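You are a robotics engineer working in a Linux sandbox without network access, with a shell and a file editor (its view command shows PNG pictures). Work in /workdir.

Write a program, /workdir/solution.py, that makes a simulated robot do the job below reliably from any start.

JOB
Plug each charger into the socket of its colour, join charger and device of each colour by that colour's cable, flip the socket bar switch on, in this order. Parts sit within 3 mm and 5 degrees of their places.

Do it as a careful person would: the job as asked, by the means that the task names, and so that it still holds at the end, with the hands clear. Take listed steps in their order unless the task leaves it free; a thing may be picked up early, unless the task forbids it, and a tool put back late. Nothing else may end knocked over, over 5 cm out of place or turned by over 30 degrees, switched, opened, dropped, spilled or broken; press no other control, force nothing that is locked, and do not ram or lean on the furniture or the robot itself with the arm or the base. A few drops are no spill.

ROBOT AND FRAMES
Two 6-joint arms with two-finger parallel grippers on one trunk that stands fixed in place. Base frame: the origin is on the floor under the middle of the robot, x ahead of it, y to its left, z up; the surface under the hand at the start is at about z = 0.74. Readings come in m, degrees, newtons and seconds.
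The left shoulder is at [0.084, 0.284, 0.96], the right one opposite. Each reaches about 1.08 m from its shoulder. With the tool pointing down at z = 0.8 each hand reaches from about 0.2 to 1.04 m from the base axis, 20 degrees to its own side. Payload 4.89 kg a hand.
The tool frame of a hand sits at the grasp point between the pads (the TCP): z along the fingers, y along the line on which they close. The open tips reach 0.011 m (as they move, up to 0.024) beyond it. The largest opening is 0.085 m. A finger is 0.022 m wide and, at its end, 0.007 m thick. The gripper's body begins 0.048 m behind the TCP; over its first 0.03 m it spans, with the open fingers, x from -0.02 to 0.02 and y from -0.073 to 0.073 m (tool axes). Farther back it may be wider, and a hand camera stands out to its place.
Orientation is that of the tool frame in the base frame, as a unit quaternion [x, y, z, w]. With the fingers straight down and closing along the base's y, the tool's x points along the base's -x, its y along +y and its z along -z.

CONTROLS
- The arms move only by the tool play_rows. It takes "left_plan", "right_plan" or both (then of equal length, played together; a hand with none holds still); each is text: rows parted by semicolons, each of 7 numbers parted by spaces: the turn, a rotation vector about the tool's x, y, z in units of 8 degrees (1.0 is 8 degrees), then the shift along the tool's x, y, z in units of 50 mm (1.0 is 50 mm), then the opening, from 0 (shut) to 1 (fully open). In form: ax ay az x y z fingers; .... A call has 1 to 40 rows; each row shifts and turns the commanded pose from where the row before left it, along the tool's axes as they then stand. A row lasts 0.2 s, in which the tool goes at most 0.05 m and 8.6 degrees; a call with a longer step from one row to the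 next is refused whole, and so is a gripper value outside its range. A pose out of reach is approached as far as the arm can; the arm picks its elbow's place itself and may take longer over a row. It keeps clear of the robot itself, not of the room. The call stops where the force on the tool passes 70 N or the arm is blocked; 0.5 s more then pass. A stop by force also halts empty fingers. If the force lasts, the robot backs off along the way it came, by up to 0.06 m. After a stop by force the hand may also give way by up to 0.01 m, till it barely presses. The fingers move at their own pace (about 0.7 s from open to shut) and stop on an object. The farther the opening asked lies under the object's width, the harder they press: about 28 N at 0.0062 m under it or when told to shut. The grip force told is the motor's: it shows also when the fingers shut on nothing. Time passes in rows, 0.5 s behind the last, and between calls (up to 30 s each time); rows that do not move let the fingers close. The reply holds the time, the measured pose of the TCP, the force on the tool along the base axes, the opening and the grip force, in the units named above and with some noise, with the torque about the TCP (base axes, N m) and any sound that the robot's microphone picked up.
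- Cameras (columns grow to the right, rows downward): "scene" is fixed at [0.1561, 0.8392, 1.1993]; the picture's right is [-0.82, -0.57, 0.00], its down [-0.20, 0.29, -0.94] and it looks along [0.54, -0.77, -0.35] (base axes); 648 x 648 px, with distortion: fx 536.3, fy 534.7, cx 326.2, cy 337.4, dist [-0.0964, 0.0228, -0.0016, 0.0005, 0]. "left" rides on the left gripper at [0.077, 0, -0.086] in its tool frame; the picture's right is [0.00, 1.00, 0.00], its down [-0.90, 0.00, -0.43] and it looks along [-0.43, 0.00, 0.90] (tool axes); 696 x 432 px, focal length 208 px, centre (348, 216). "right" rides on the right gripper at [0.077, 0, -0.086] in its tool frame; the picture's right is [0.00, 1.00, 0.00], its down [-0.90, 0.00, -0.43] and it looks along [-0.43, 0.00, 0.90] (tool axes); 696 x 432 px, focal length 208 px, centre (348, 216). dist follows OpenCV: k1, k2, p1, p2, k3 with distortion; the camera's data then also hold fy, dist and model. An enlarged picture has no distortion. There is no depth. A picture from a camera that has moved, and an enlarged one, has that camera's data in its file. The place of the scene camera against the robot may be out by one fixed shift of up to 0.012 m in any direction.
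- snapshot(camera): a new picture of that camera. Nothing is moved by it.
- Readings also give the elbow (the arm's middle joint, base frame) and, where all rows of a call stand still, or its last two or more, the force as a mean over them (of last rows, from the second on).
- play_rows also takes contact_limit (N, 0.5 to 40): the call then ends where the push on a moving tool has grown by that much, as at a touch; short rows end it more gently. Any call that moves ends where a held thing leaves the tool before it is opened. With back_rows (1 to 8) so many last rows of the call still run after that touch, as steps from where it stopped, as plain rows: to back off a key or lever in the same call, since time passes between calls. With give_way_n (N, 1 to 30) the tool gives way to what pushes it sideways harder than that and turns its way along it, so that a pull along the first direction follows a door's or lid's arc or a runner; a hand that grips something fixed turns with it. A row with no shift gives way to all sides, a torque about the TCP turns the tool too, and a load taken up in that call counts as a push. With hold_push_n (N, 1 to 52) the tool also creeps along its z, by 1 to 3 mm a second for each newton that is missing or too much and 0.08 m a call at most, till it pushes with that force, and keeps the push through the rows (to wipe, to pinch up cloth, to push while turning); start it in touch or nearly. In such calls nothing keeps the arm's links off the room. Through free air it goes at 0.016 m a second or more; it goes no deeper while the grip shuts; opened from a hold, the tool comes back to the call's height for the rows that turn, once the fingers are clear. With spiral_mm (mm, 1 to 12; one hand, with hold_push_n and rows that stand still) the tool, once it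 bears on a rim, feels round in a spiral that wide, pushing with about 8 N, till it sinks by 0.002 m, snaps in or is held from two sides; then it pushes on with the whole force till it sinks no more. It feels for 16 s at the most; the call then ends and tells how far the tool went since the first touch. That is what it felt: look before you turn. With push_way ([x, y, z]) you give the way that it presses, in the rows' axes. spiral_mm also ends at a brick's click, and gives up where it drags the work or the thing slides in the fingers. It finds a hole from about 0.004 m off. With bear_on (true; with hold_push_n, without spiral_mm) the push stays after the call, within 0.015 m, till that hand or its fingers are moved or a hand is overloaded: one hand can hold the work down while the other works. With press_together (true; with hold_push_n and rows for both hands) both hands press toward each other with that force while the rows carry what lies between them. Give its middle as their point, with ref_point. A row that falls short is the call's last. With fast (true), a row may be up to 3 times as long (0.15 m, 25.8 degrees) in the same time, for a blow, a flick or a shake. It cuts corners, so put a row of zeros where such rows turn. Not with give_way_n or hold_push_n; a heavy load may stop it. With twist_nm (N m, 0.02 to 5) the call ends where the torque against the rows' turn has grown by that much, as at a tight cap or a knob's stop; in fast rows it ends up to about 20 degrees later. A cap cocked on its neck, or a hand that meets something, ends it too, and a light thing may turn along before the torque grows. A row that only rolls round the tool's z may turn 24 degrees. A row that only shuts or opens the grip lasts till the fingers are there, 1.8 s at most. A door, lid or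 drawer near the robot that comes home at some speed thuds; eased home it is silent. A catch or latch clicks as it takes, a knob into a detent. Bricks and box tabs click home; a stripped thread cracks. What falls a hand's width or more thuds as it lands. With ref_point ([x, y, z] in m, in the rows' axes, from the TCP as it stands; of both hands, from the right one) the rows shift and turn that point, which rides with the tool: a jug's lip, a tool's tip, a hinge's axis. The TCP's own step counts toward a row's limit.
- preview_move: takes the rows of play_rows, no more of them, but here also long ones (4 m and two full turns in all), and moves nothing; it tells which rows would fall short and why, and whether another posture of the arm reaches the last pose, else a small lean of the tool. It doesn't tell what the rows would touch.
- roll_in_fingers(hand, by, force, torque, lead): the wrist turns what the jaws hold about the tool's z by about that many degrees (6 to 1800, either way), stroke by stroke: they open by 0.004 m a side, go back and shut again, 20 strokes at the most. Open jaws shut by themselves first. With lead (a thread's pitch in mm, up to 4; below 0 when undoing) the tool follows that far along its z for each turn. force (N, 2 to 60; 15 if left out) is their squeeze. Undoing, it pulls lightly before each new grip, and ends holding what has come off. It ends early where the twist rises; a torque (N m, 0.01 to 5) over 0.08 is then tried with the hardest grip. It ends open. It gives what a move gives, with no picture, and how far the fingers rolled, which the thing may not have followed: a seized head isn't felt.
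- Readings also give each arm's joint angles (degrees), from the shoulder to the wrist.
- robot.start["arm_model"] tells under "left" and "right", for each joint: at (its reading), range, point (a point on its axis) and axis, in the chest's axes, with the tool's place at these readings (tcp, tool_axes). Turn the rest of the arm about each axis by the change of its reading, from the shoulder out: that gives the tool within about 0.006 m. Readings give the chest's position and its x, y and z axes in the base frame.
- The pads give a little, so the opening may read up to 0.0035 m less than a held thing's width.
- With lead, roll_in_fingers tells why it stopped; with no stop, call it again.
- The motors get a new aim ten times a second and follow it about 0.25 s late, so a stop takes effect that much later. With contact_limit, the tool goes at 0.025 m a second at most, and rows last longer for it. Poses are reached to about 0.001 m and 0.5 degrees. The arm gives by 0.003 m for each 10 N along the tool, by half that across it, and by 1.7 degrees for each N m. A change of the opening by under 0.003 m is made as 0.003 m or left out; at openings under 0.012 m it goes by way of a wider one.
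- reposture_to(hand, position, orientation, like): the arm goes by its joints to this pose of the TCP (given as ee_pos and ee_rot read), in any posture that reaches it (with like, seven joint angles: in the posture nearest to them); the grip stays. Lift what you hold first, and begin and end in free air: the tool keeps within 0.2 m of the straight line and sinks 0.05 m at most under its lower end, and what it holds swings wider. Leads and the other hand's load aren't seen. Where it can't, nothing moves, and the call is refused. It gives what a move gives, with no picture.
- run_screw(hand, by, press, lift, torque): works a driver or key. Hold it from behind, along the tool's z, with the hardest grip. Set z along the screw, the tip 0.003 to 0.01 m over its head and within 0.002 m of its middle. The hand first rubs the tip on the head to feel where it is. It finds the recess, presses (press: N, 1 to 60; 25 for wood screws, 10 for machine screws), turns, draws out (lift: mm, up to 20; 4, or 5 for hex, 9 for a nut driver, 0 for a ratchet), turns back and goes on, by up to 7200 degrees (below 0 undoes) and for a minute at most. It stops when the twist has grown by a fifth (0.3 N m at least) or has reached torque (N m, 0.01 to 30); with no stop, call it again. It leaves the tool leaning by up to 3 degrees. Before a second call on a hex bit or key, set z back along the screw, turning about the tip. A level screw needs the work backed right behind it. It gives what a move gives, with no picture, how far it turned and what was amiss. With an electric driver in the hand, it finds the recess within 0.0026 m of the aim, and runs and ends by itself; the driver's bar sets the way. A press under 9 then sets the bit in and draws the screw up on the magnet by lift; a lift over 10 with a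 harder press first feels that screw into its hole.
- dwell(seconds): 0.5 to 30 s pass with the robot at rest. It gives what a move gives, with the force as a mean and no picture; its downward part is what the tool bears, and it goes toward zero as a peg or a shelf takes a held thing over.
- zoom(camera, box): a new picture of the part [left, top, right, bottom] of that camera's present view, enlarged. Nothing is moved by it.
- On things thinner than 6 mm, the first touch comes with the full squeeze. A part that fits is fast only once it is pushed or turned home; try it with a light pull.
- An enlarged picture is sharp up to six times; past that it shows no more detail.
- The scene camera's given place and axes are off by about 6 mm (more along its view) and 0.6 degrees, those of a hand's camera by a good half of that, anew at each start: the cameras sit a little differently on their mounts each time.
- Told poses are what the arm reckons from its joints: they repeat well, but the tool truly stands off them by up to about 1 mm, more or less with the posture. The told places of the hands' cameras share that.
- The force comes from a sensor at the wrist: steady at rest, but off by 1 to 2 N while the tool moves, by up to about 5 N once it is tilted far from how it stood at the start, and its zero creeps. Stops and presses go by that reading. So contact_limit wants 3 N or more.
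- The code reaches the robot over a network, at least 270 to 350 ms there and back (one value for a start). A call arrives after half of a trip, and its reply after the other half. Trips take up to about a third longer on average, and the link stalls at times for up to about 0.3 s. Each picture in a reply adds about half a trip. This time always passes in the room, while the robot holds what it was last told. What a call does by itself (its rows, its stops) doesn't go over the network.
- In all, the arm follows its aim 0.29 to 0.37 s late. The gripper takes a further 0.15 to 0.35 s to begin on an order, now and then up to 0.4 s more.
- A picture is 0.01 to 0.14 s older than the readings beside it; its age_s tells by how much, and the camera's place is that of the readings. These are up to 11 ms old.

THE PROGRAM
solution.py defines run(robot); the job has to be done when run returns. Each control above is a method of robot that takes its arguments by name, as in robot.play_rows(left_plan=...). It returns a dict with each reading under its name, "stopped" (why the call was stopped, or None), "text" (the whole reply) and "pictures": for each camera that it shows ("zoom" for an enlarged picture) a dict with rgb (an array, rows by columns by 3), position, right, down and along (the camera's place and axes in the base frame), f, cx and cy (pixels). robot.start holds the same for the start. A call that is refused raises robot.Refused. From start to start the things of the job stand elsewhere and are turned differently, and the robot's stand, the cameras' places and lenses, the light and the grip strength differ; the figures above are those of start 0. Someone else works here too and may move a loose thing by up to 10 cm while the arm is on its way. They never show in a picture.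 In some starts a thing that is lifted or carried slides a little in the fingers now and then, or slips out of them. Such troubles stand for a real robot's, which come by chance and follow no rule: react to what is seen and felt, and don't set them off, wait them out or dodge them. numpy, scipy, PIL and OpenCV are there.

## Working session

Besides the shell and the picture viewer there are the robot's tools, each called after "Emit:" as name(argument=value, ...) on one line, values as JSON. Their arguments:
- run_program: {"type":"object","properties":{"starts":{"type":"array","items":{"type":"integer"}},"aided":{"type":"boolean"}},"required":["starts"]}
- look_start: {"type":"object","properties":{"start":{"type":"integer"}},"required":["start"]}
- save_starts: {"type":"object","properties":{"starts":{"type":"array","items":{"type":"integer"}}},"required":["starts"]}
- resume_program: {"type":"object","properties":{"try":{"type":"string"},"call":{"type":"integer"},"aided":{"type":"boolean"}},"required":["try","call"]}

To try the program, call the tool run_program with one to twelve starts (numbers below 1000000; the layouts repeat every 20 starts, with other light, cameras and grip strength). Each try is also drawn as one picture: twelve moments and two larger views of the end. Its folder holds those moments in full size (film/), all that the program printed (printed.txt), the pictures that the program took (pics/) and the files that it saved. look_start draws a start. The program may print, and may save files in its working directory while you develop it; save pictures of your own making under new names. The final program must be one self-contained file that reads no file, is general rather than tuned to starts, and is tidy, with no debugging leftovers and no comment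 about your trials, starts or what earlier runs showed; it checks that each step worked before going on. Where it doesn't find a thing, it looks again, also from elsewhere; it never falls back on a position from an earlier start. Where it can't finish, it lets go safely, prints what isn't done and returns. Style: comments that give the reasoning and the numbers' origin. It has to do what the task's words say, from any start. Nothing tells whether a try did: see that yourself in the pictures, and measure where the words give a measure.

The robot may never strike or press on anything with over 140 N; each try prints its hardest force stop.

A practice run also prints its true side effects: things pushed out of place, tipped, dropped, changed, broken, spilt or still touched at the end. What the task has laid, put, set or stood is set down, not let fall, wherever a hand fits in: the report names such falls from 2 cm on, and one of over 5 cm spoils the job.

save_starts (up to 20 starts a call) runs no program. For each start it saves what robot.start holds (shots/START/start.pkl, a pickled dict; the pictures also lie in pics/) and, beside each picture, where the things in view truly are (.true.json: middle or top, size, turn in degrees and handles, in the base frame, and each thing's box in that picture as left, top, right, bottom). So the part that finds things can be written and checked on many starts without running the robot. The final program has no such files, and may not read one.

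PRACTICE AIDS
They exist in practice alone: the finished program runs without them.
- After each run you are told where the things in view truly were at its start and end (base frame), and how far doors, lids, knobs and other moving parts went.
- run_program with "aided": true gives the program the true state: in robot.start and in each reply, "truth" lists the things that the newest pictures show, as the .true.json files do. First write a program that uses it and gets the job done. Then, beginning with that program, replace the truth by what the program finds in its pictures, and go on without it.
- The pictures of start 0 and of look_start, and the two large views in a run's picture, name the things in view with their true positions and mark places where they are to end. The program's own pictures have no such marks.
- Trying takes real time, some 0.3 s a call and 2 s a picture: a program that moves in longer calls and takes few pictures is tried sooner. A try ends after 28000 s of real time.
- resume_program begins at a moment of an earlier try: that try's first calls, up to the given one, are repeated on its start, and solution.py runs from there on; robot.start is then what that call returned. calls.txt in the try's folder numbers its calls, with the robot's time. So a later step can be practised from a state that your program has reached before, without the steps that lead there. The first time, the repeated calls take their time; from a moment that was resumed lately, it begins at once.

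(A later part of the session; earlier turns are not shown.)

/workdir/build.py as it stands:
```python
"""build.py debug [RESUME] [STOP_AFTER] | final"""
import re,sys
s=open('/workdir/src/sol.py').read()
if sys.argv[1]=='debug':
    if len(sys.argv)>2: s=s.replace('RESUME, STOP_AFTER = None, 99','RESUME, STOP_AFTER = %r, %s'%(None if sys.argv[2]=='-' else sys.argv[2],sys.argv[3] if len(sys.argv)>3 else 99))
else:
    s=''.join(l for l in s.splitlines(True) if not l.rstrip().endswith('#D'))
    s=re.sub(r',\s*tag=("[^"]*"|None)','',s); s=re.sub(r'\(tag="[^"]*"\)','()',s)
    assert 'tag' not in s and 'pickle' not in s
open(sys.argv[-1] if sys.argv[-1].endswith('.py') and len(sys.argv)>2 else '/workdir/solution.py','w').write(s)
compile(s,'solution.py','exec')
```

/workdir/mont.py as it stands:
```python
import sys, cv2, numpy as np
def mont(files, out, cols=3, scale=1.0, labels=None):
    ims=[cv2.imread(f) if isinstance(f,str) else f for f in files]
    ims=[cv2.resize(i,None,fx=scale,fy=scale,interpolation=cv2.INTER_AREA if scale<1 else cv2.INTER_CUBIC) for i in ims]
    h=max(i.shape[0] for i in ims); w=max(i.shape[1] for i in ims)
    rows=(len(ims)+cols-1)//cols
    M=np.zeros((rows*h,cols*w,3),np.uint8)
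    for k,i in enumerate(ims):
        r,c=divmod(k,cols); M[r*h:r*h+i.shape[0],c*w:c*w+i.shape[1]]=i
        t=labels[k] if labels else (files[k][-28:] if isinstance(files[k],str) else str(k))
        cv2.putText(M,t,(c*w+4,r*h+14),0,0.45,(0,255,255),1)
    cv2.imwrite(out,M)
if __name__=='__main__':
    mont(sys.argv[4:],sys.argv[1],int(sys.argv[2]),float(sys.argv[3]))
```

```bash
cd /workdir && sed -n 900,1460p tmp/f.py
```

```text
        self.bar = np.mean(list(sockets.values()), 0)
        self.note_loose(view)
        # The close pictures give the bar's heading to a tenth of a degree.
        things = sorted(((colour, CHARGER) for colour in COLOURS), key=lambda t: self.ports[t][1])
        self.ports.update(in_a_row({thing: self.measure_port(self.left, thing)
                                    for thing in things}))
        self.bar = np.mean([self.ports[thing] for thing in things], 0)

    def bar_area(self):
        """The bar, 400 mm long, and the desk behind it that it hides."""
        return Area(shifted(self.bar, 95), (100, 220))

    def lying(self, view, thing):
        """Like spot, less the devices, socket frames and rocker, which have the same colours."""
        fixtures = [Area(shifted(self.board.pose, 40), self.board.half + [30, -10])]
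        if self.bar is not None:
            fixtures.append(self.bar_area())
        for glare in False, True:         # sunlit desk passes for glare, so that comes second
            found = [pose for pose in spot(view, *thing, glare)
                     if not any(within(area, pose) for area in fixtures)]
            if found:
                break
        return found

    def note_loose(self, view):
        for thing in THINGS:
            if thing not in self.seated and (found := self.lying(view, thing)):
                self.loose[thing] = found[0]

    def seek(self, thing):
        """Look for a thing that is not where it was: round there first, then all over the desk."""
        last = self.loose.pop(thing, None)
        hand = self.left if last is None or last[1] > -60 else self.right
        if last is not None:
            self.other(hand).park()
            self.note_loose(hand.overlook(last[0] - 30, last[1], up=270))
        for turn in range(8):
            if thing not in self.loose:
                self.note_loose(self.overlook((hand, self.other(hand))[turn % 2], turn // 2))
        if thing not in self.loose:
            raise Trouble(f"the {name(thing)} is not to be seen")

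    def locate(self, hand, thing):
        """Measure a loose thing from both sides. Says False if it lies elsewhere than thought."""
        guess, kind = self.loose[thing], thing[1]

        def look_from(pose, side, spread):
            up = 92 if kind in PLUGS else 100     # it shows above the fingers, at 0.2 mm a pixel
            hand.travel(shifted(pose, 0, side, up)[:3], tool(guess[3]))
            return hand.look(pose[:3] + corners([spread, spread, 0]))

        first = look_from(guess, -30, kind.body[0] + 22)
        found = self.lying(first, thing) or self.lying(hand.look(), thing)
        if not found:
            self.seek(thing)
            return False
        pose = self.loose[thing] = min(found, key=lambda pose: distance(pose, guess))
        if not (first.shows(pose[:3] + corners([tip(kind), tip(kind), 0]))
                and abs(wrapped(pose[3] - guess[3])) < 25 and hand.can_take(pose)):
            return False
        views = [first, look_from(pose, 30, tip(kind) + 12)]
        pose, support = measure_lying(views, thing, pose)
        if support <= 0.5:
            return False
        # A charger's outline is the same upside down, but then its port would not take the plug.
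        if kind is CHARGER and (self.failures[thing] or toppled(pose)):
            if toppled(pose):
                views = [look_from(pose, -110 * np.sin(np.radians(pose[5])), tip(kind))]
            if not any(lettered(view, thing[0], pose) for view in views):
                pose[5] = wrapped(pose[5] + 180)
        self.loose[thing] = pose
        return hand.can_take(pose)

    def measure_port(self, hand, thing):
        """Measure the opening that a thing goes into, from both sides and with empty fingers."""
        colour, kind = thing
        guess = self.ports[thing]
        doubt = {CHARGER: (9, 8, 5), WIDE: (2, 3, 3), SMALL: (8, 12, 10)}[kind]
        parts, views, hand.asked = port_shape(colour, kind), [], OPEN
        for side in -30, 30:
            place = shifted(guess, -55, side, 60 if kind is CHARGER else 45)[:3]
            hand.travel(place, tool(guess[3]))
            views.append(hand.look(guess[:3] + corners(abs(parts[0].vertices).max(0) + doubt)))
        pose = search(views, parts, [guess], grid(doubt, 1.0 if kind is CHARGER else 0.5))
        pose, support = fit(views, parts, pose, [3, 3, 3, 0, 0, 1], 1)
        if support < 0.5:
            raise Trouble(f"the opening for the {name(thing)} is not to be seen")
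        return level(pose, guess[3])

    # Handling.

    def pick(self, hand, thing, turn, squarely):
        """Grip a thing. Unless it has to sit squarely, a plug may be caught by two opposite edges,
        and then seems up to 2.4 mm wider; wide and small plugs differ by 3.5 mm."""
        pose = np.r_[self.loose[thing][:4], slant(self.loose[thing])]
        if thing[1] is CHARGER:
            width = self.straddle_charger(hand, thing, turn)
        else:
            # A round plug's roll is hard to see, so at every other go a slight one counts as none.
            pose[5] *= turn % 2 or abs(pose[5]) > 16
            width = self.straddle_plug(hand, thing, turn, pose[5] * squarely)
        hand.fingers(0)
        if not -1.6 < hand.opening - width < (1.0 if squarely else 2.6):
            raise Trouble(f"the fingers closed to {hand.opening:.1f} mm on the {name(thing)}")
        across = hand.axes[:, 1]          # the pads centre it along this line
        pose[:3] -= across * ((pose[:3] - hand.place) @ across)
        hand.width = width
        hand.regard_as_held(pose)

    def straddle_charger(self, hand, thing, turn):
        """Lower the open fingers round a charger; returns its width between them."""
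        pose, (length, width, _) = self.loose[thing], CHARGER.body
        # By its upper two thirds: the fingertips then stay clear of the tray.
        axes, height, hand.asked = tool(pose[3]), 13, width + (18, 12)[turn % 2]
        if self.awkward(thing):
            # End to end then. To turn it up, the hand starts leaning toward the side of the print.
            lean = 20 * np.sign(pose[5]) * toppled(pose)
            side = max((1, -1), key=lambda side: (
                hand.can_turn(pose, pose[3] + 90 * side), side * lean,
                -abs(wrapped(pose[3] + 90 * side - hand.facing(pose)))))
            axes, width, hand.asked = tool(pose[3] + 90 * side, abs(lean)), length, length + 12
            # This far open, the fingertips reach 18 mm past the TCP; they stay 2 mm off the prongs.
            height = 20 + abs(axes[:, 2] @ turned(*pose[3:]))[1:] @ CHARGER.nose[1:] / 2
        place = pose[:3] - height * axes[:, 2]
        hand.go((place + 32 * Z, axes), step=25)
        if hand.touch(place, place, axes, 8) and hand.place[2] > place[2] + 3:
            raise Trouble(f"a finger met something beside the {name(thing)}")
        return width

    def straddle_plug(self, hand, thing, turn, roll):
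        """The same for a plug, rolled with it where its twisted cable holds it aslant.

        The pads are nearly as long as its body, so they keep 3 mm back from the front. The
        fingertips feel for the floor and stay just over it, to take as much of it as they can."""
        pose, (_, width, height) = self.loose[thing], thing[1].body
        axes, play = tool(pose[3], 0, roll), 5 if roll else (7, 5, 12)[turn % 3]
        up, hand.asked = -axes[:, 2], width + play
        # Rolled, the outer edge of the lower fingertip, which is 7 mm thick, meets the floor early.
        early = (play / 2 + 7) * np.tan(np.radians(abs(roll)))
        place = shifted(pose, -3)[:3] + (FINGERTIP - height / 2 + early) * up

        def over_floor():                 # pictures may put a plug in its tray 3.5 mm too low
            return (hand.place - place) @ up - np.clip(thing[1].level - pose[2], 0, 3.5)

        hand.go((place + 18 * up, axes), step=20)
        hand.touch(place + 4 * up, place - 3 * up, axes)
        # From 6 mm up, a finger is twice as thick, so it meets a rim or a plug 3 mm over the floor.
        # That will do for a grip. Higher up, the fingers close loosely and shove the plug clear.
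        for least, most, shove in (1.5, height + 1, 0), (3.6, height - 1, 8), (3.6, height - 1, 8):
            if least < over_floor() < most and not roll:
                above = np.r_[place[:2], hand.place[2] + 0.6]
                aside = -shove * hand.bearing_side() * axes[:, 1] if shove else 0
                place, hand.asked = place + aside, width + 2
                hand.go((above, axes), still=4)
                hand.go((above + aside, axes), step=3)
                hand.touch(above + aside, place - 3 * Z, axes)
        if over_floor() > 3.6:            # opening as they bear on it, the fingers drag it aside
            hand.press(-Z, 6, 0.8)
            hand.asked += 24
            hand.press(-Z, 6, 1.2)
            raise Trouble(f"a finger met something beside the {name(thing)}")
        # Reaching below a plug, the fingertips would catch on the board in front of its port.
        rise = (hand.place - place) @ up + (0.3 if roll or over_floor() > 1.5 else 1.2)
        hand.go((place + max(rise, -2 if roll else 0.5) * up, axes))
        return width

    @staticmethod
    def see_held(hand, thing, *also):
        """Measure how a thing sits in the fingers, where it may have slid. Returns the picture,
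        which also shows the points given."""
        pose, kind = hand.held_pose(), thing[1]
        parts, play = shape(*thing, held=True), 0.6 * kind.body[2]
        frame = placed([*corners(np.divide(kind.body, 2) + [play, 0, 0]), (tip(kind) + 5) * X],
                       pose)
        view = hand.look(np.vstack([frame, frame - play * Z, *also]))

        # One picture tells the height by the size alone: a charger's to a mm or two, a plug's
        # not at all. Short of a charger's plain slide, the grasp knows better.
        def best_fit(sinks, pitches):
            poses = [pose + [0, 0, -sink, 0, pitch, 0] for sink in sinks for pitch in pitches]
            slides = grid((play + 1, 0, 0), play / 16) @ turned(pose[3]).T
            return fit([view], parts, search([view], parts, poses, slides, band=6),
                       [3, 1, 3, 1, 4, 0] if kind is CHARGER else [3, 1, 0, 1, 1.5, 0], 2)

        found, support = best_fit([0], [0])
        if support < (0.72 if kind is CHARGER else 0.55):
            sinks, most = (np.linspace(0, 1.2 * play, 9), 45) if kind is CHARGER else ([0], 30)
            slid = best_fit(sinks, range(-most, most + 1, 5))
            found, support = slid if slid[1] > support + 0.1 else (found, support)
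        if abs(found[2] - pose[2]) < 3:
            found[:3] += (found[:3] - view.eye) * (pose[2] - found[2]) / (found[2] - view.eye[2])
        if support > 0.5:
            hand.regard_as_held(found)
        # To make up for more than 18 degrees, the gripper would lean into the bar or the devices.
        if support <= 0.5 or abs(hand.tipping()) > 18:
            raise Trouble(f"the {name(thing)} does not sit in the fingers as it should")
        return view

    def tall_things(self, but):
        chargers = [pose for thing, pose in {**self.loose, **self.seated}.items()
                    if thing[1] is CHARGER and thing != but]
        return [self.board, *(Area(pose, np.divide(CHARGER.body[:2], 2)) for pose in chargers)]

    def carry(self, hand, thing, goal, spare=0):
        """Bring the held thing over a goal: low and round the tall things, else over them."""
        start, kind = hand.held_pose(), thing[1]
        (x0, y0), (x1, y1), back = start[:2], goal[:2], min(start[0], goal[0]) - 80
        for bends in [], [(x0, y1)], [(x1, y0)], [(back, y0), (back, y1)]:
            path, underside = np.array([(x0, y0), *bends, (x1, y1)]), CARRY
            passed = np.linspace(path[:-1], path[1:], 60).reshape(-1, 2)
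            if not any(within(area, passed, tip(kind) + 2).any()
                       for area in self.tall_things(thing)):
                break
        else:
            path, underside = path[[0, -1]], TALLEST_DEVICE + 8
        height = max(underside + spare + kind.body[2] / 2, start[2])
        way = [np.r_[x0, y0, height, start[3:5], 0],
               *(level([*bend, height], goal[3]) for bend in path[1:]),
               np.r_[x1, y1, height, goal[3:]]]
        hand.go(*map(hand.bringing, way), step=24)

    def lay_down(self, hand, thing, goal, doubt=0):
        """Set the held thing down at a goal, feeling for the surface, and let go. doubt is how
        much lower than thought it may hang."""
        self.carry(hand, thing, goal, doubt)
        place, axes = hand.bringing(goal)
        hand.touch(place + (4 + doubt) * Z, place - 25 * Z, axes)
        self.loose[thing] = hand.held_pose()
        hand.let_go()

    def turn_up(self, hand, thing, goal):
        """Lay a toppled charger down rolled by 75 degrees: it settles on the next face, some 3 mm
        lower, while the hand, which leans by 55 degrees then, still clears the desk."""
        lay = self.loose[thing]
        hand.regard_as_held(level(hand.held_pose(), lay[3]))
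        side = np.sign(wrapped(angles(hand.axes @ DOWN)[0] - lay[3]))
        # Heading away from the shoulder, it has the hand lean across the arm, which costs no reach.
        # Taken from the wrong side, it is only laid that way, to be rolled the next time.
        goal = np.r_[goal[:3], hand.facing(goal), 0, -75 * side * (side * lay[5] > 0)]
        self.lay_down(hand, thing, goal, doubt=10)
        self.loose[thing][5] = 0

    def clear_place(self, hand, thing):
        """The nearest place with room for a thing and fingers that its plugger reaches as well."""
        taker, pose, port = self.plugger(thing), self.loose[thing], self.ports[thing]
        view = hand.overlook(pose[0] - 60, pose[1] + 60 * taker.sign)
        places = find_clearings(view, tip(thing[1]) + 6)
        places = np.c_[places, np.full(len(places), thing[1].level)]
        good = np.maximum(*(one.beyond_reach(places + 25 * Z) for one in (hand, taker))) < -45
        leans = self.is_toppled(thing)    # a leaning hand needs more room, also from the trunk
        good &= np.hypot(*places.T[:2]) > 480 * leans
        for area in *self.tall_things(thing), self.bar_area():
            good &= ~within(area, places, 110 if leans else 70)
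        if not good.any():
            raise Trouble(f"there is no room to put the {name(thing)} down and take it anew")
        place = places[good][np.linalg.norm(places[good] - pose[:3], axis=1).argmin()]
        # It is laid heading for its port, so that a cable trails behind it.
        return level(place, np.degrees(np.arctan2(port[1] - place[1], port[0] - place[0])))

    def is_toppled(self, thing):
        return thing[1] is CHARGER and toppled(self.loose[thing])

    def awkward(self, thing):
        """Whether a charger has toppled, or lacks the 22 mm that a finger needs on each side."""
< truncated lines 265-275 >
...(self.loose[thing])):
                self.seek(thing)
            hand = plugger if plugger.can_take(self.loose[thing]) else self.other(plugger)
            if not hand.can_take(self.loose[thing]):
                raise Trouble(f"the {name(thing)} lies out of reach")
            self.other(hand).park()
            direct = hand is plugger and not self.awkward(thing)
            goal = None if direct else self.clear_place(hand, thing)
            hand.asked = thing[1].body[1] + 22
            if self.locate(hand, thing) and not (direct and self.awkward(thing)):
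                self.pick(hand, thing, turn, direct)
                if direct:
                    return
                (self.turn_up if self.is_toppled(thing) else self.lay_down)(hand, thing, goal)
        raise Trouble(f"the {name(thing)} could not be made out")

    def hold_board(self, hand, port):
        """Bear down on bare wood behind the devices: loose, the board slides at a third of the
        push that a plug needs, and held far to one side, it turns. The hand leans in from its own
        side to leave the other room, and leans more where that takes it nearer to the port."""
        wanted, options = shifted(port, 148, hand.sign * 45), []
        for yaw, lean in (108, 38), (119, 48):
            axes = tool(self.board.pose[3] + hand.sign * yaw, -lean)
            places = (np.c_[self.rests, np.full(len(self.rests), BOARD_TOP)]
                      - axes @ [-11, 0, FINGERTIP])
            costs = (np.linalg.norm(self.rests - wanted[:2], axis=1) + 1.5 * lean
                     + 10 * np.maximum(hand.beyond_reach(places, axes) + 5, 0))
            options.append((costs.min(), places[costs.argmin()], axes))
        _, place, axes = min(options, key=lambda option: option[0])
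        aside = np.array([min(place[0] - 40, 820), hand.sign * 290, DESK + 210])
        way = [(aside, tool(hand.sign * 60)), (place + [0, hand.sign * 50, 90], axes),
               (place + 14 * Z, axes)]
        hand.asked, hand.way_back = 0, way[::-1]
        hand.go(*way)
        # A touch may end a few mm early; on the flattest device it would end some 14 mm up.
        if not hand.touch(place + 5 * Z, place - 7 * Z, axes) or hand.place[2] > place[2] + 9:
            raise Trouble("the fingers did not come to rest on the board")
        # The jolt of a snap adds some 25 N, which has to stay under the 70 N that stop the arms.
        hand.press(-Z, 34, 2.2, bear_on=True)
        if hand.force[2] < 20:
            raise Trouble("the fingers do not bear on the board")

    def take_aim(self, hand, thing):
        """See the held thing and its opening in one picture, which cancels the camera's errors.

        Returns the line of sight, along which one picture tells least."""
        port, opening = self.ports[thing], port_shape(*thing)
        if thing[1] is CHARGER:           # it hides most of its socket
            view = self.see_held(hand, thing)
        else:
            # Picking up a plug beside the board may have pushed that away by a finger's thickness.
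            away = 5 * (thing[1] is SMALL)
            view = self.see_held(hand, thing,
                                 placed(opening[0].vertices + (4 + 2 * away) * X, port))
            port = search([view], opening, [shifted(port, away)], grid((3 + away, 3, 0), 0.4))
            port, support = fit([view], opening, port, [2, 2, 0, 0, 0, 0], 0.8)
            if support < 0.4:
                raise Trouble(f"the opening for the {name(thing)} is not where it was")
            self.ports[thing] = port
        return placed(tip(thing[1]) * X, hand.held_pose()) - view.eye

    def insert(self, hand, thing):
        """Push the held thing home. Where it stands on the face instead, that tells how far along
        the line of sight it really is, and the next go is aimed the better for it."""
        kind, stood = thing[1], None
        way, home = turned(self.ports[thing][3])[:, 0], kind.nose[0]

        def before(gap):
            return hand.bringing(shifted(self.ports[thing], -tip(kind) - gap))

        def nose(place, axes):
            in_tool = hand.grip[1] + tip(kind) * hand.grip[0] @ X
            return place + axes @ in_tool - self.ports[thing][:3]

        def depth():
            return nose(hand.place, hand.axes) @ way

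        def aside():
            return nose(hand.place, hand.axes) - depth() * way

        def entered():
            return depth() > max(met + 0.8, home / 5)

        for turn in range(6):
            # A stop by force ends the other hand's press, too.
            bearing = hand.reply[self.other(hand).side + "_contact_force"][2]
            if kind is SMALL and stood and bearing < 15:
                raise Trouble("the other hand no longer bears on the board")
            sight = self.take_aim(hand, thing)
            if stood and nose(*stood) @ way < 5:
                pose = hand.held_pose()
                pose[:3] -= max(nose(*stood) @ way, -5) * sight / (sight @ way)
                hand.regard_as_held(pose)
            hand.go(before(2.5), step=5)
            hand.snapped = False
            hand.touch(before(2.5)[0], *before(-6), 4)
            if kind is CHARGER:           # pushed after a slide, it would lever itself out
                self.see_held(hand, thing)
            met = depth()
            # Standing 3 mm short, or farther aside than is felt round, it has slid in the fingers.
            if met > -3 and np.linalg.norm(aside()) < 5:
                hand.press(way, 9, 1.0)
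                # Feeling round drags what a plug goes into, so there it waits for the second go.
                if not entered() and (turn > 0 or kind is CHARGER):
                    hand.press(way, 9, 0.4, spiral_mm=2 if turn < 3 else 4)
                # A device gives a mm or two in its bay, so there only the full push tells.
                if entered() or kind is SMALL:
                    hand.press(way, kind.push, 2.2)
                # Deeper than home with no snap, it is sliding in the fingers or shoving the board.
                if (entered() and depth() < (home - 1 if hand.snapped else home + 2.5)
                        and not hand.reply["stopped"]):
                    hand.press(way, 1.3 * kind.push, 1.6)
            stood = hand.place, hand.axes
            if hand.snapped:
                # What a plug has dragged off the line by more than a mm is taken back.
                dragged = aside() * (1 - 1 / max(np.linalg.norm(aside()), 1)) * (kind in PLUGS)
                hand.go((hand.place - dragged, hand.axes), step=3, free=False)
                return
            hand.go(stood, (hand.place - way * (max(depth(), 0) + 3), hand.axes), before(9), step=5)
        raise Trouble(f"the {name(thing)} does not go in")

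    def plug_in(self, thing):
        (colour, kind), turn = thing, self.failures[thing]
        hand, holder = self.plugger(thing), self.other(self.plugger(thing))
        if kind is SMALL and turn > 0:    # the board may have moved; if it's hidden, the port tells
            with suppress(Trouble):
                self.retry(self.survey_board, 2)
        holder.park()
        if kind in PLUGS:
            self.ports[thing] = self.measure_port(hand, thing)
        self.fetch(thing, turn)
        # It comes in straight from far enough to clear the neighbours in their sockets.
        port = self.ports[thing]
        self.carry(hand, thing, shifted(port, -tip(kind) - (65 if kind is CHARGER else 35)))
        self.see_held(hand, thing)
        higher = hand.held_pose()[2] - port[2]
        above, axes = hand.bringing(shifted(port, -tip(kind) - 20, 0, higher))
        low = hand.bringing(shifted(port, -tip(kind) - 20, 0, 2))[0]
        hand.go((above, axes), step=12)
        if kind is CHARGER and hand.touch(low, low, axes, 8):
            raise Trouble(f"something lies in front of the {colour} socket")
        hand.go((low, axes), hand.bringing(shifted(port, -tip(kind) - 9)), step=12)
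        if kind is SMALL:
            self.hold_board(holder, port)
        self.insert(hand, thing)
        self.seated[thing] = hand.held_pose()
        del self.loose[thing]
        if kind is CHARGER:
            self.ports[colour, WIDE] = shifted(self.ports[thing], -CHARGER.body[0])
        hand.let_go()
        holder.park()

    def put_back(self, hand, thing):
        """A charger goes back where it lay. A plug goes back only a little, clear of the other
        plugs: pushed far, its cable loops and rolls it over."""
        goal, kind, held = self.loose.pop(thing), thing[1], hand.held_pose()
        if kind in PLUGS:
            goals = [shifted(held, -50, side, kind.level - held[2]) for side in (0, 45, -45)]
            goal = max(goals, key=lambda goal: min([45, *(distance(goal, other)
                                                          for other in self.loose.values())]))
        # Leaning by over 30 degrees to level it, the hand would bring its camera down on others.
        pitch = hand.tipping() - np.clip(hand.tipping(), -30, 30)
        self.lay_down(hand, thing, np.r_[goal[:4], pitch, 0], doubt=kind.body[2])

    def recover(self, thing):
        """After a failed go: leave the board, put back what is still held, lift the hands clear."""
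        for hand in sorted((self.left, self.right), key=lambda hand: not hand.way_back):
            with suppress(Trouble):
                if hand.way_back:
                    hand.park()
                elif hand.grip:
                    self.put_back(hand, thing)
            with suppress(Trouble):
                if hand.grip or hand.place[2] < CLEAR - 30:
                    hand.let_go()

    def next_thing(self):
        """Chargers first, the nearest to the bar leading. Then the plugs, sparing at first those
        whose cable would come to lie over another cable's plug, and a cable's small end before its
        wide. What has failed twice waits for the others, which may be in its way."""
        def rank(thing):
            (colour, kind), pose = thing, self.loose.get(thing, np.zeros(2))
            if kind is CHARGER:
                return 0, self.failures[thing] // 2, -pose[0]
            if thing not in self.ports:
                return (2,)
            lane = Area(shifted(self.ports[thing], -100), (100, 60))
            covers = any(within(lane, lying)
                         for other, lying in self.loose.items() if other[0] != colour)
            return (1, self.failures[thing] // 2, covers,
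                    kind is WIDE and (colour, SMALL) not in self.seated, kind is WIDE,
                    distance(pose, self.ports[thing]))

        return min((thing for thing in THINGS if thing not in self.seated), key=rank)

    def inspect(self):
        """See from above that each part is still in its place; those that are not are done anew."""
        for hand, kinds in (self.right, [SMALL]), (self.left, [CHARGER, WIDE]):
            self.other(hand).park()
            things = [thing for thing in self.seated if thing[1] in kinds]
            x, y = np.mean([self.seated[thing][:2] for thing in things], 0)
            view = hand.overlook(x - 40, y, up=240)
            for colour, kind in things:
                # Its top is looked for up to 9 mm off, as the board creeps a little with each push.
                top = grid((0.35 * kind.body[0], 0.3 * kind.body[1], 0), 1.5) + kind.body[2] / 2 * Z
                places = placed(top, self.seated[colour, kind]) + grid((9, 9, 0), 1.5)[:, None]
                shown = view.sample(view.mask(colour, glare=True), view.pixel(places)).mean(1).max()
                if shown < 0.6:
                    print(f"The {colour} {kind.name} is no longer in its place.")
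                    del self.seated[colour, kind]
                    self.failures[colour, kind] += 1

    def see_rocker(self, guess):
        views, hand = [], self.left
        hand.asked = OPEN
        for side in -30, 30:
            hand.travel(shifted(guess, -20, side, 62)[:3], tool(guess[3], 10))
            views.append(hand.look(guess[:3] + corners([42, 35, 0])))
        found = spot(views[0], "red", ROCKER) or spot(views[0], "red", ROCKER, glare=True)
        if not found:
            raise Trouble("the switch is not to be seen")
        pose, parts = level(found[0], guess[3]), shape("red", ROCKER)
        sight = (pose[:3] - views[0].eye) / (views[0].eye[2] - pose[2])
        pose = search(views, parts, [pose + [0, 0, 0, 0, pitch, 0] for pitch in (-6, 0, 6)],
                      (grid([8], 0.5) * sight + grid((3, 0, 0), 0.5)[:, None]).reshape(-1, 3))
        pose, support = fit(views, parts, pose, [3, 3, 3, 2, 8, 0], 1.5)
        if support < 0.5:
            raise Trouble("the switch could not be made out")
        return pose

    def switch_on(self, turn):
        """The rocker sits on top of the bar's middle. Its far end is marked ON, and stands
        6 degrees up while it is off."""
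        hand = self.left
        self.right.park()
        rocker = self.see_rocker(np.r_[shifted(self.bar, 24 + 10 * (turn % 2))[:2], ROCKER.level,
                                       self.bar[3:]])
        if rocker[4] > -2:
            # Leaning forward, the fingers reach farther and press with their near edge alone.
            axes = tool(rocker[3], 20)
            place = placed([13, 0, ROCKER.body[2] / 2], rocker) - axes @ [11, 0, FINGERTIP]
            hand.asked = 0
            hand.go((place + 25 * Z, axes), still=3)
            hand.touch(place + 4 * Z, place - 12 * Z, axes, 10 + 6 * turn)
            hand.go((place + 30 * Z, axes))
            rocker = self.see_rocker(level(rocker, rocker[3]))
        if rocker[4] > -2:
            raise Trouble("the switch did not go over")

    def work(self):
        self.get_bearings()
        while len(self.seated) < len(THINGS):
            if self.next_thing()[1] is CHARGER:   # it or its neighbours may have been moved
                self.note_loose(self.overlook(self.left, 0))
            thing = self.next_thing()
            try:
                self.plug_in(thing)
            except Trouble as trouble:
                print(f"A go at the {name(thing)} failed: {trouble}.")
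                self.recover(thing)
                self.failures[thing] += 1
                if self.failures[thing] >= 7:
                    raise
            if len(self.seated) == len(THINGS):
                self.inspect()
        self.retry(self.switch_on)


THINGS = [(colour, kind) for kind in (CHARGER, WIDE, SMALL) for colour in COLOURS]


def name(thing):
    return f"{thing[0]} {thing[1].name}"


def run(robot):
    job = Job(robot)
    try:
        job.work()
    except (Trouble, robot.Refused) as trouble:
        undone = [name(thing) for thing in THINGS if thing not in job.seated]
        print(f"Stopped: {trouble}. Not done: {', '.join(undone + ['switch'])}.")
    for hand in job.left, job.right:
        with suppress(Trouble):
            hand.park()
```

Emit:
run_program(starts=[4402])

```text
start 4402: the program ran to its end; ended at 905 s after 431 calls; force stops 0; side effects: none; picture: runs/046_start4402/film.png
truly, at the start (base frame, m): red charger middle [0.752, 0.306, 0.775], turned -179.0 degrees; green charger middle [0.754, 0.226, 0.775], turned -179.0 degrees; yellow charger middle [0.657, 0.303, 0.775], turned -179.0 degrees; purple charger middle [0.659, 0.223, 0.775], turned -179.0 degrees; red cable middle [0.684, -0.07, 0.746]; red wide plug middle [0.664, 0.094, 0.748], turned 91.0 degrees; red small plug middle [0.704, 0.093, 0.748], turned 88.0 degrees; green cable middle [0.6, -0.07, 0.746]; green wide plug middle [0.58, 0.094, 0.748], turned 91.0 degrees; green small plug middle [0.62, 0.093, 0.748], turned 87.0 degrees; yellow cable middle [0.684, -0.44, 0.746]; yellow wide plug middle [0.664, -0.276, 0.748], turned 91.0 degrees; yellow small plug middle [0.704, -0.277, 0.748], turned 89.0 degrees; purple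 cable middle [0.6, -0.44, 0.746]; purple wide plug middle [0.58, -0.276, 0.748], turned 91.0 degrees; purple small plug middle [0.62, -0.277, 0.748], turned 89.0 degrees
truly, at the end (base frame, m): red charger middle [0.845, 0.362, 0.781], turned 0.0 degrees; green charger middle [0.845, 0.21, 0.781], turned 6.0 degrees; yellow charger middle [0.845, 0.134, 0.782], turned -69.0 degrees; purple charger middle [0.845, 0.286, 0.781], turned 1.0 degrees; red cable middle [0.643, 0.202, 0.763]; red wide plug middle [0.798, 0.362, 0.781], turned 5.0 degrees; red small plug middle [0.747, 0.008, 0.775], turned 15.0 degrees; green cable middle [0.657, 0.035, 0.762]; green wide plug middle [0.798, 0.21, 0.781], turned 24.0 degrees; green small plug middle [0.747, -0.181, 0.775], turned 82.0 degrees; yellow cable middle [0.65, -0.082, 0.764]; yellow wide plug middle [0.798, 0.134, 0.781], turned -50.0 degrees; yellow small plug middle [0.745, -0.275, 0.782], turned 12.0 degrees; purple cable middle [0.64, 0.092, 0.764]; purple wide plug middle [0.798, 0.286, 0.781], turned 21.0 degrees; purple small plug middle [0.748, -0.087, 0.785], turned 35.0 degrees
 asked; the commanded pose now lies on the row's line, as far along as the tool got"]
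   fit 112 rocker [888.  248.  822.5   0.   -6.8   0. ] 0.98
END True 12 904.4 {} 
.............................................................................................................................................................................................................................................................................................................................................................................................................................................................................................................................................................................................................................................................................................................................................................................................................................................................................................................................................................................................................................................................................................................................................................................................................................................................................................................................................................................................................................................................................................................................................................................................................................................................................................................................................................................................................................................................................................................................................................................................................................................................................................................................................................................................................................................................................................................................................................................................................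.............
```

```bash
cd /workdir && ls runs/046_start4402 && grep -n -i "fail\|slid\|trouble" runs/046_start4402/printed.txt | head; grep -n "held" runs/046_start4402/printed.txt | head -40 | cut -c1-200
```

```text
calls.txt
film
film.png
fit_020_port.jpg
fit_022_port.jpg
fit_024_port.jpg
fit_026_port.jpg
fit_029_lying.jpg
fit_030_held.jpg
fit_031_held.jpg
fit_032_held.jpg
fit_035_lying.jpg
fit_036_held.jpg
fit_037_held.jpg
fit_038_held.jpg
fit_041_lying.jpg
fit_042_held.jpg
fit_043_held.jpg
fit_044_held.jpg
fit_047_lying.jpg
fit_048_held.jpg
fit_049_held.jpg
fit_050_held.jpg
fit_052_port.jpg
fit_054_lying.jpg
fit_054_slanted.jpg
fit_055_held.jpg
fit_056_held.jpg
fit_056_slot.jpg
fit_058_port.jpg
fit_060_lying.jpg
fit_061_held.jpg
fit_062_held.jpg
fit_062_slot.jpg
fit_064_port.jpg
fit_066_lying.jpg
fit_067_held.jpg
fit_068_held.jpg
fit_068_slot.jpg
fit_070_port.jpg
fit_072_lying.jpg
fit_072_slanted.jpg
fit_073_held.jpg
fit_074_held.jpg
fit_074_slot.jpg
fit_075_held.jpg
fit_075_slot.jpg
fit_077_port.jpg
fit_079_lying.jpg
fit_079_slanted.jpg
fit_080_held.jpg
fit_081_held.jpg
fit_081_slot.jpg
fit_083_port.jpg
fit_085_lying.jpg
fit_086_held.jpg
fit_087_held.jpg
fit_087_slot.jpg
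fit_088_held.jpg
fit_088_slot.jpg
fit_090_port.jpg
fit_092_lying.jpg
fit_093_held.jpg
fit_094_held.jpg
fit_094_slot.jpg
fit_096_port.jpg
fit_099_lying.jpg
fit_101_lying.jpg
fit_102_held.jpg
fit_103_held.jpg
fit_103_slot.jpg
fit_104_held.jpg
fit_104_slot.jpg
fit_105_held.jpg
fit_105_slot.jpg
fit_106_held.jpg
fit_106_slot.jpg
fit_110_rocker.jpg
fit_112_rocker.jpg
log.pkl
pics
printed.txt
solution.py
state_137.3.pkl
state_186.7.pkl
state_231.2.pkl
state_282.4.pkl
state_348.4.pkl
state_420.4.pkl
state_489.2.pkl
state_546.9.pkl
state_590.4.pkl
state_651.4.pkl
state_721.1.pkl
state_84.9.pkl
state_882.4.pkl
18:   fit 30 held [756.1 209.2 798.1   0.    1.6   0. ] 0.94
19:   held [-0.2 -0.2  0.   0.1  1.5  0. ] 0.94
22:   fit 31 held [812.2 209.9 780.6   0.3   0.4   0.1] 0.92
23:   held [-0.3  0.   0.   0.2  0.5  0. ] 0.92
26:   fit 32 held [820.8 209.4 780.2  -0.4   0.3  -0.3] 0.89
27:   held [ 0.2 -0.2  0.  -0.1  0.3  0. ] 0.89
31:   l t 128.2 [831.5 210.9 795.4] [-1.4 -1.5  0.6] F [-1.   0.2 -0.8] o 40.1 {'hold_push_n': 9, 'spiral_mm': 2} ['the left tool went since the first touch: [0.0106, 0.0015, 0.0014]', 'stopped in row
43:   fit 36 held [756.  362.6 799.1   0.5   0.5   0.2] 0.96
44:   held [-0.1 -0.5  0.   0.2  0.4  0. ] 0.96
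47:   fit 37 held [812.2 362.2 777.7  -0.4   0.1   0. ] 0.95
48:   held [ 1.1  0.1 -3.8 -0.4  0.1  0. ] 0.95
51:   fit 38 held [822.  362.3 781.1   0.4   0.4   0. ] 0.95
52:   held [0.1 0.1 0.  0.3 0.2 0. ] 0.95
56:   l t 178.4 [831.7 361.5 799.2] [ 1.  -1.6  0.2] F [-2.5  0.6 -1.1] o 40.1 {'hold_push_n': 9, 'spiral_mm': 2} ['the left tool went since the first touch: [0.0099, -0.0012, 0.001]', 'stopped in row
67:   fit 42 held [756.2 285.2 795.6   0.2  -1.2   0.2] 0.99
68:   held [ 0.4 -0.4 -3.3  0.2 -1.1  0. ] 0.99
71:   fit 43 held [811.4 285.5 780.6   0.4   1.8  -0.1] 0.98
72:   held [-0.6  0.3  0.   0.2  1.9  0. ] 0.98
75:   fit 44 held [820.4 285.5 781.4  -0.2   1.1  -0.1] 0.85
76:   held [ 0.   0.1  0.  -0.   1.   0. ] 0.85
80:   l t 223.1 [830.  286.2 798.8] [ 0.1 -0.3  0. ] F [ 0.7 -0.1 -0.4] o 40.1 {'hold_push_n': 9, 'spiral_mm': 2} ['the left tool went since the first touch: [0.0086, 0.0005, 0.001]', 'stopped in row 
92:   fit 48 held [756.  133.7 797.8   0.2   1.   -0.1] 0.94
93:   held [-0.3  0.1  0.   0.1  0.9  0. ] 0.94
96:   fit 49 held [812.8 133.8 780.    0.3   0.1  -0.1] 0.97
97:   held [ 0.5 -0.2  0.   0.1 -0.2  0. ] 0.97
100:   fit 50 held [820.8 133.8 780.2  -0.3   0.2  -0.1] 0.98
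101:   held [-0.5  0.   0.  -0.2  0.   0. ] 0.98
105:   l t 274.4 [830.8 135.4 795.5] [-1.2 -0.9 -0.7] F [-2.6 -1.1  0.4] o 40.1 {'hold_push_n': 9, 'spiral_mm': 2} ['the left tool went since the first touch: [0.0104, 0.0015, 0.0001]', 'stopped in ro
118:   fit 55 held [701.2   8.2 790.3  -0.4   0.9  -0. ] 0.82
119:   held [-0.3 -0.8  0.   0.4  0.8  0. ] 0.82
125:   fit 56 held [727.3   9.7 775.7  -0.5   1.   -0. ] 0.87
126:   held [-0.  -0.   0.   0.4  0.8  0. ] 0.87
146:   fit 61 held [703.1 -85.  789.7  -1.7   0.6  -0.1] 0.96
147:   held [ 1.1 -0.6  0.  -0.7  0.4  0. ] 0.96
152:   fit 62 held [727.3 -84.9 782.9  -1.4   0.5  -0.1] 0.94
153:   held [-0.1  0.3  0.  -0.3  0.6  0. ] 0.94
170:   fit 67 held [ 700.9 -179.5  789.6   -1.    -0.3   -0. ] 0.99
171:   held [ 0.4 -0.1  0.  -0.3  0.1  0. ] 0.99
177:   fit 68 held [ 726.4 -179.7  773.9   -1.2    1.     0.3] 0.86
178:   held [ 0.3  0.1  0.  -0.5  1.1  0. ] 0.86
```

View /workdir/runs/046_start4402/film.png

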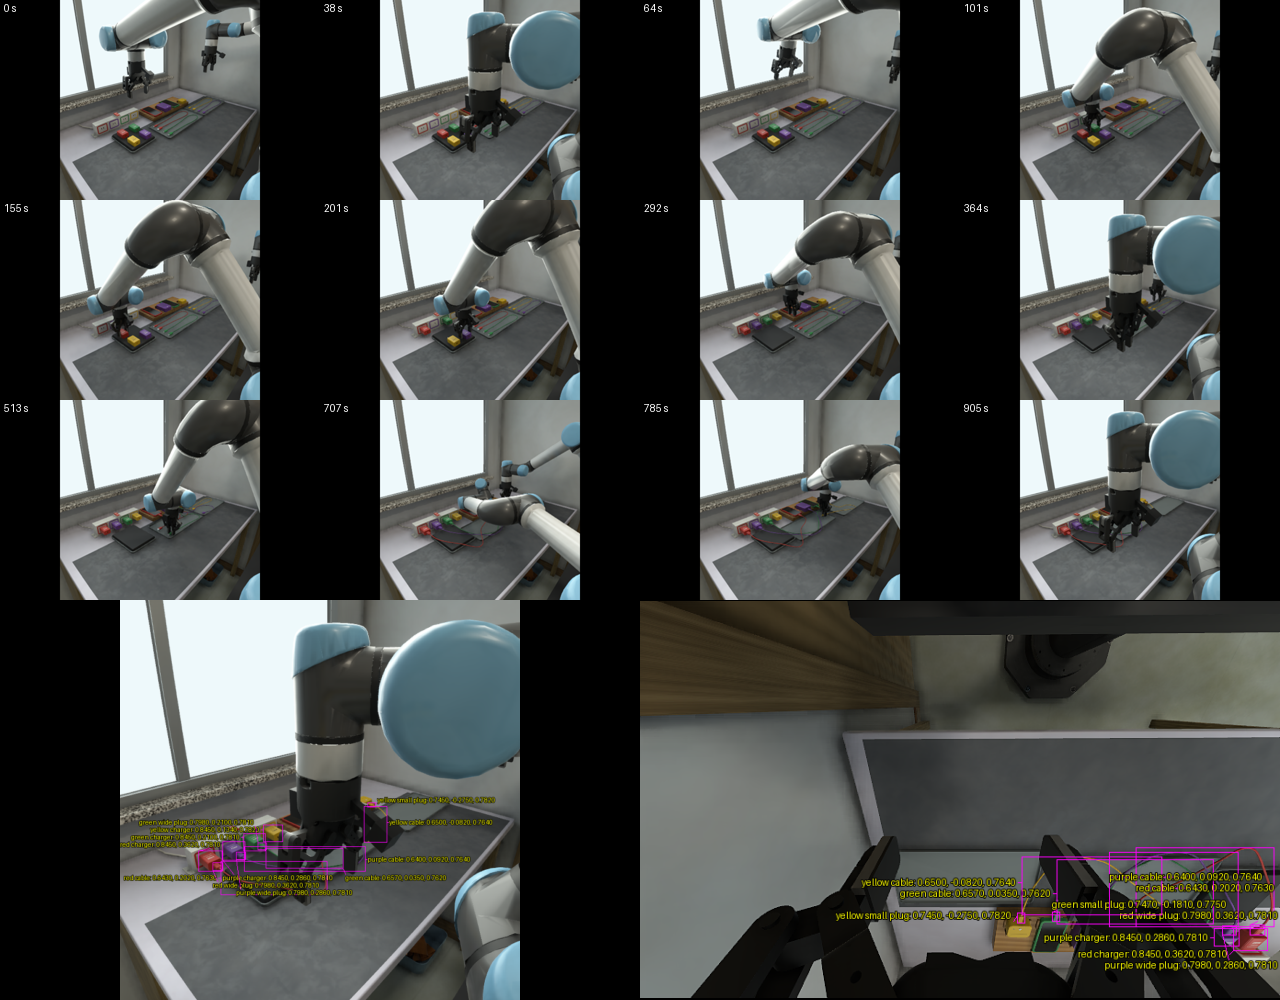

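```bash
cd /workdir && ls runs/046_start4402/pics | tail -8 && python3 mont.py tmp/chk.png 2 1.0 $(ls runs/046_start4402/pics/*.png runs/046_start4402/pics/*.jpg 2>/dev/null | sort | tail -6 | head -2)
```

```text
473_zoom.json
473_zoom.png
475_zoom.json
475_zoom.png
480_zoom.json
480_zoom.png
482_zoom.json
482_zoom.png
```

View /workdir/tmp/chk.png

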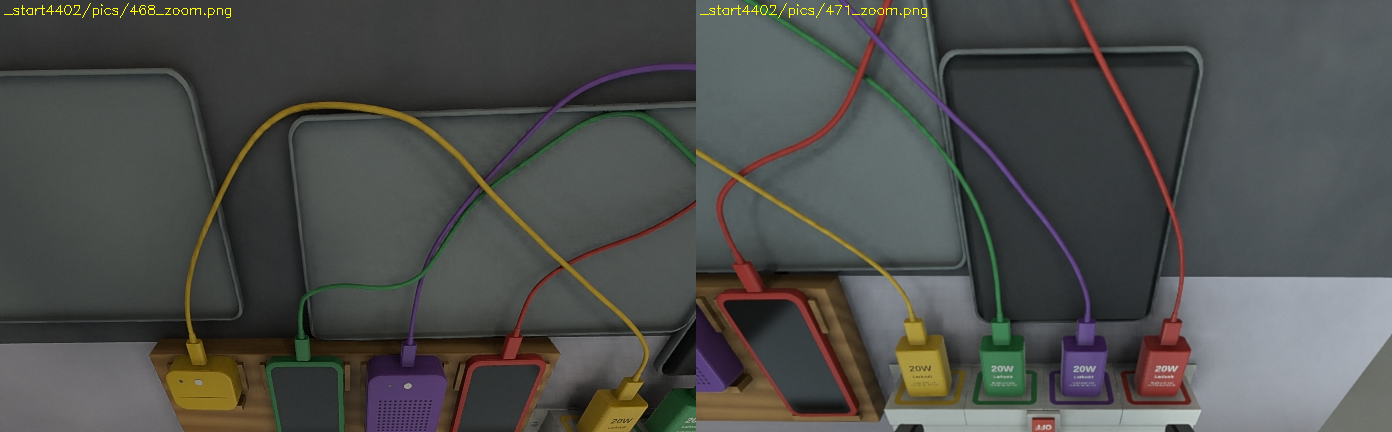

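```bash
cd /workdir && python3 build.py final && md5sum solution.py tmp/f.py && cp solution.py src/final_047.py && cp src/sol.py src/sol_047.py && python3 -m py_compile solution.py && awk 'length>100' solution.py | wc -l && grep -n "#D\|pickle\|open(\|truth\|imwrite\|tell(" solution.py
```

```text
85124d706f280d2756254a7cc2e649bb  solution.py
85124d706f280d2756254a7cc2e649bb  tmp/f.py
0
```

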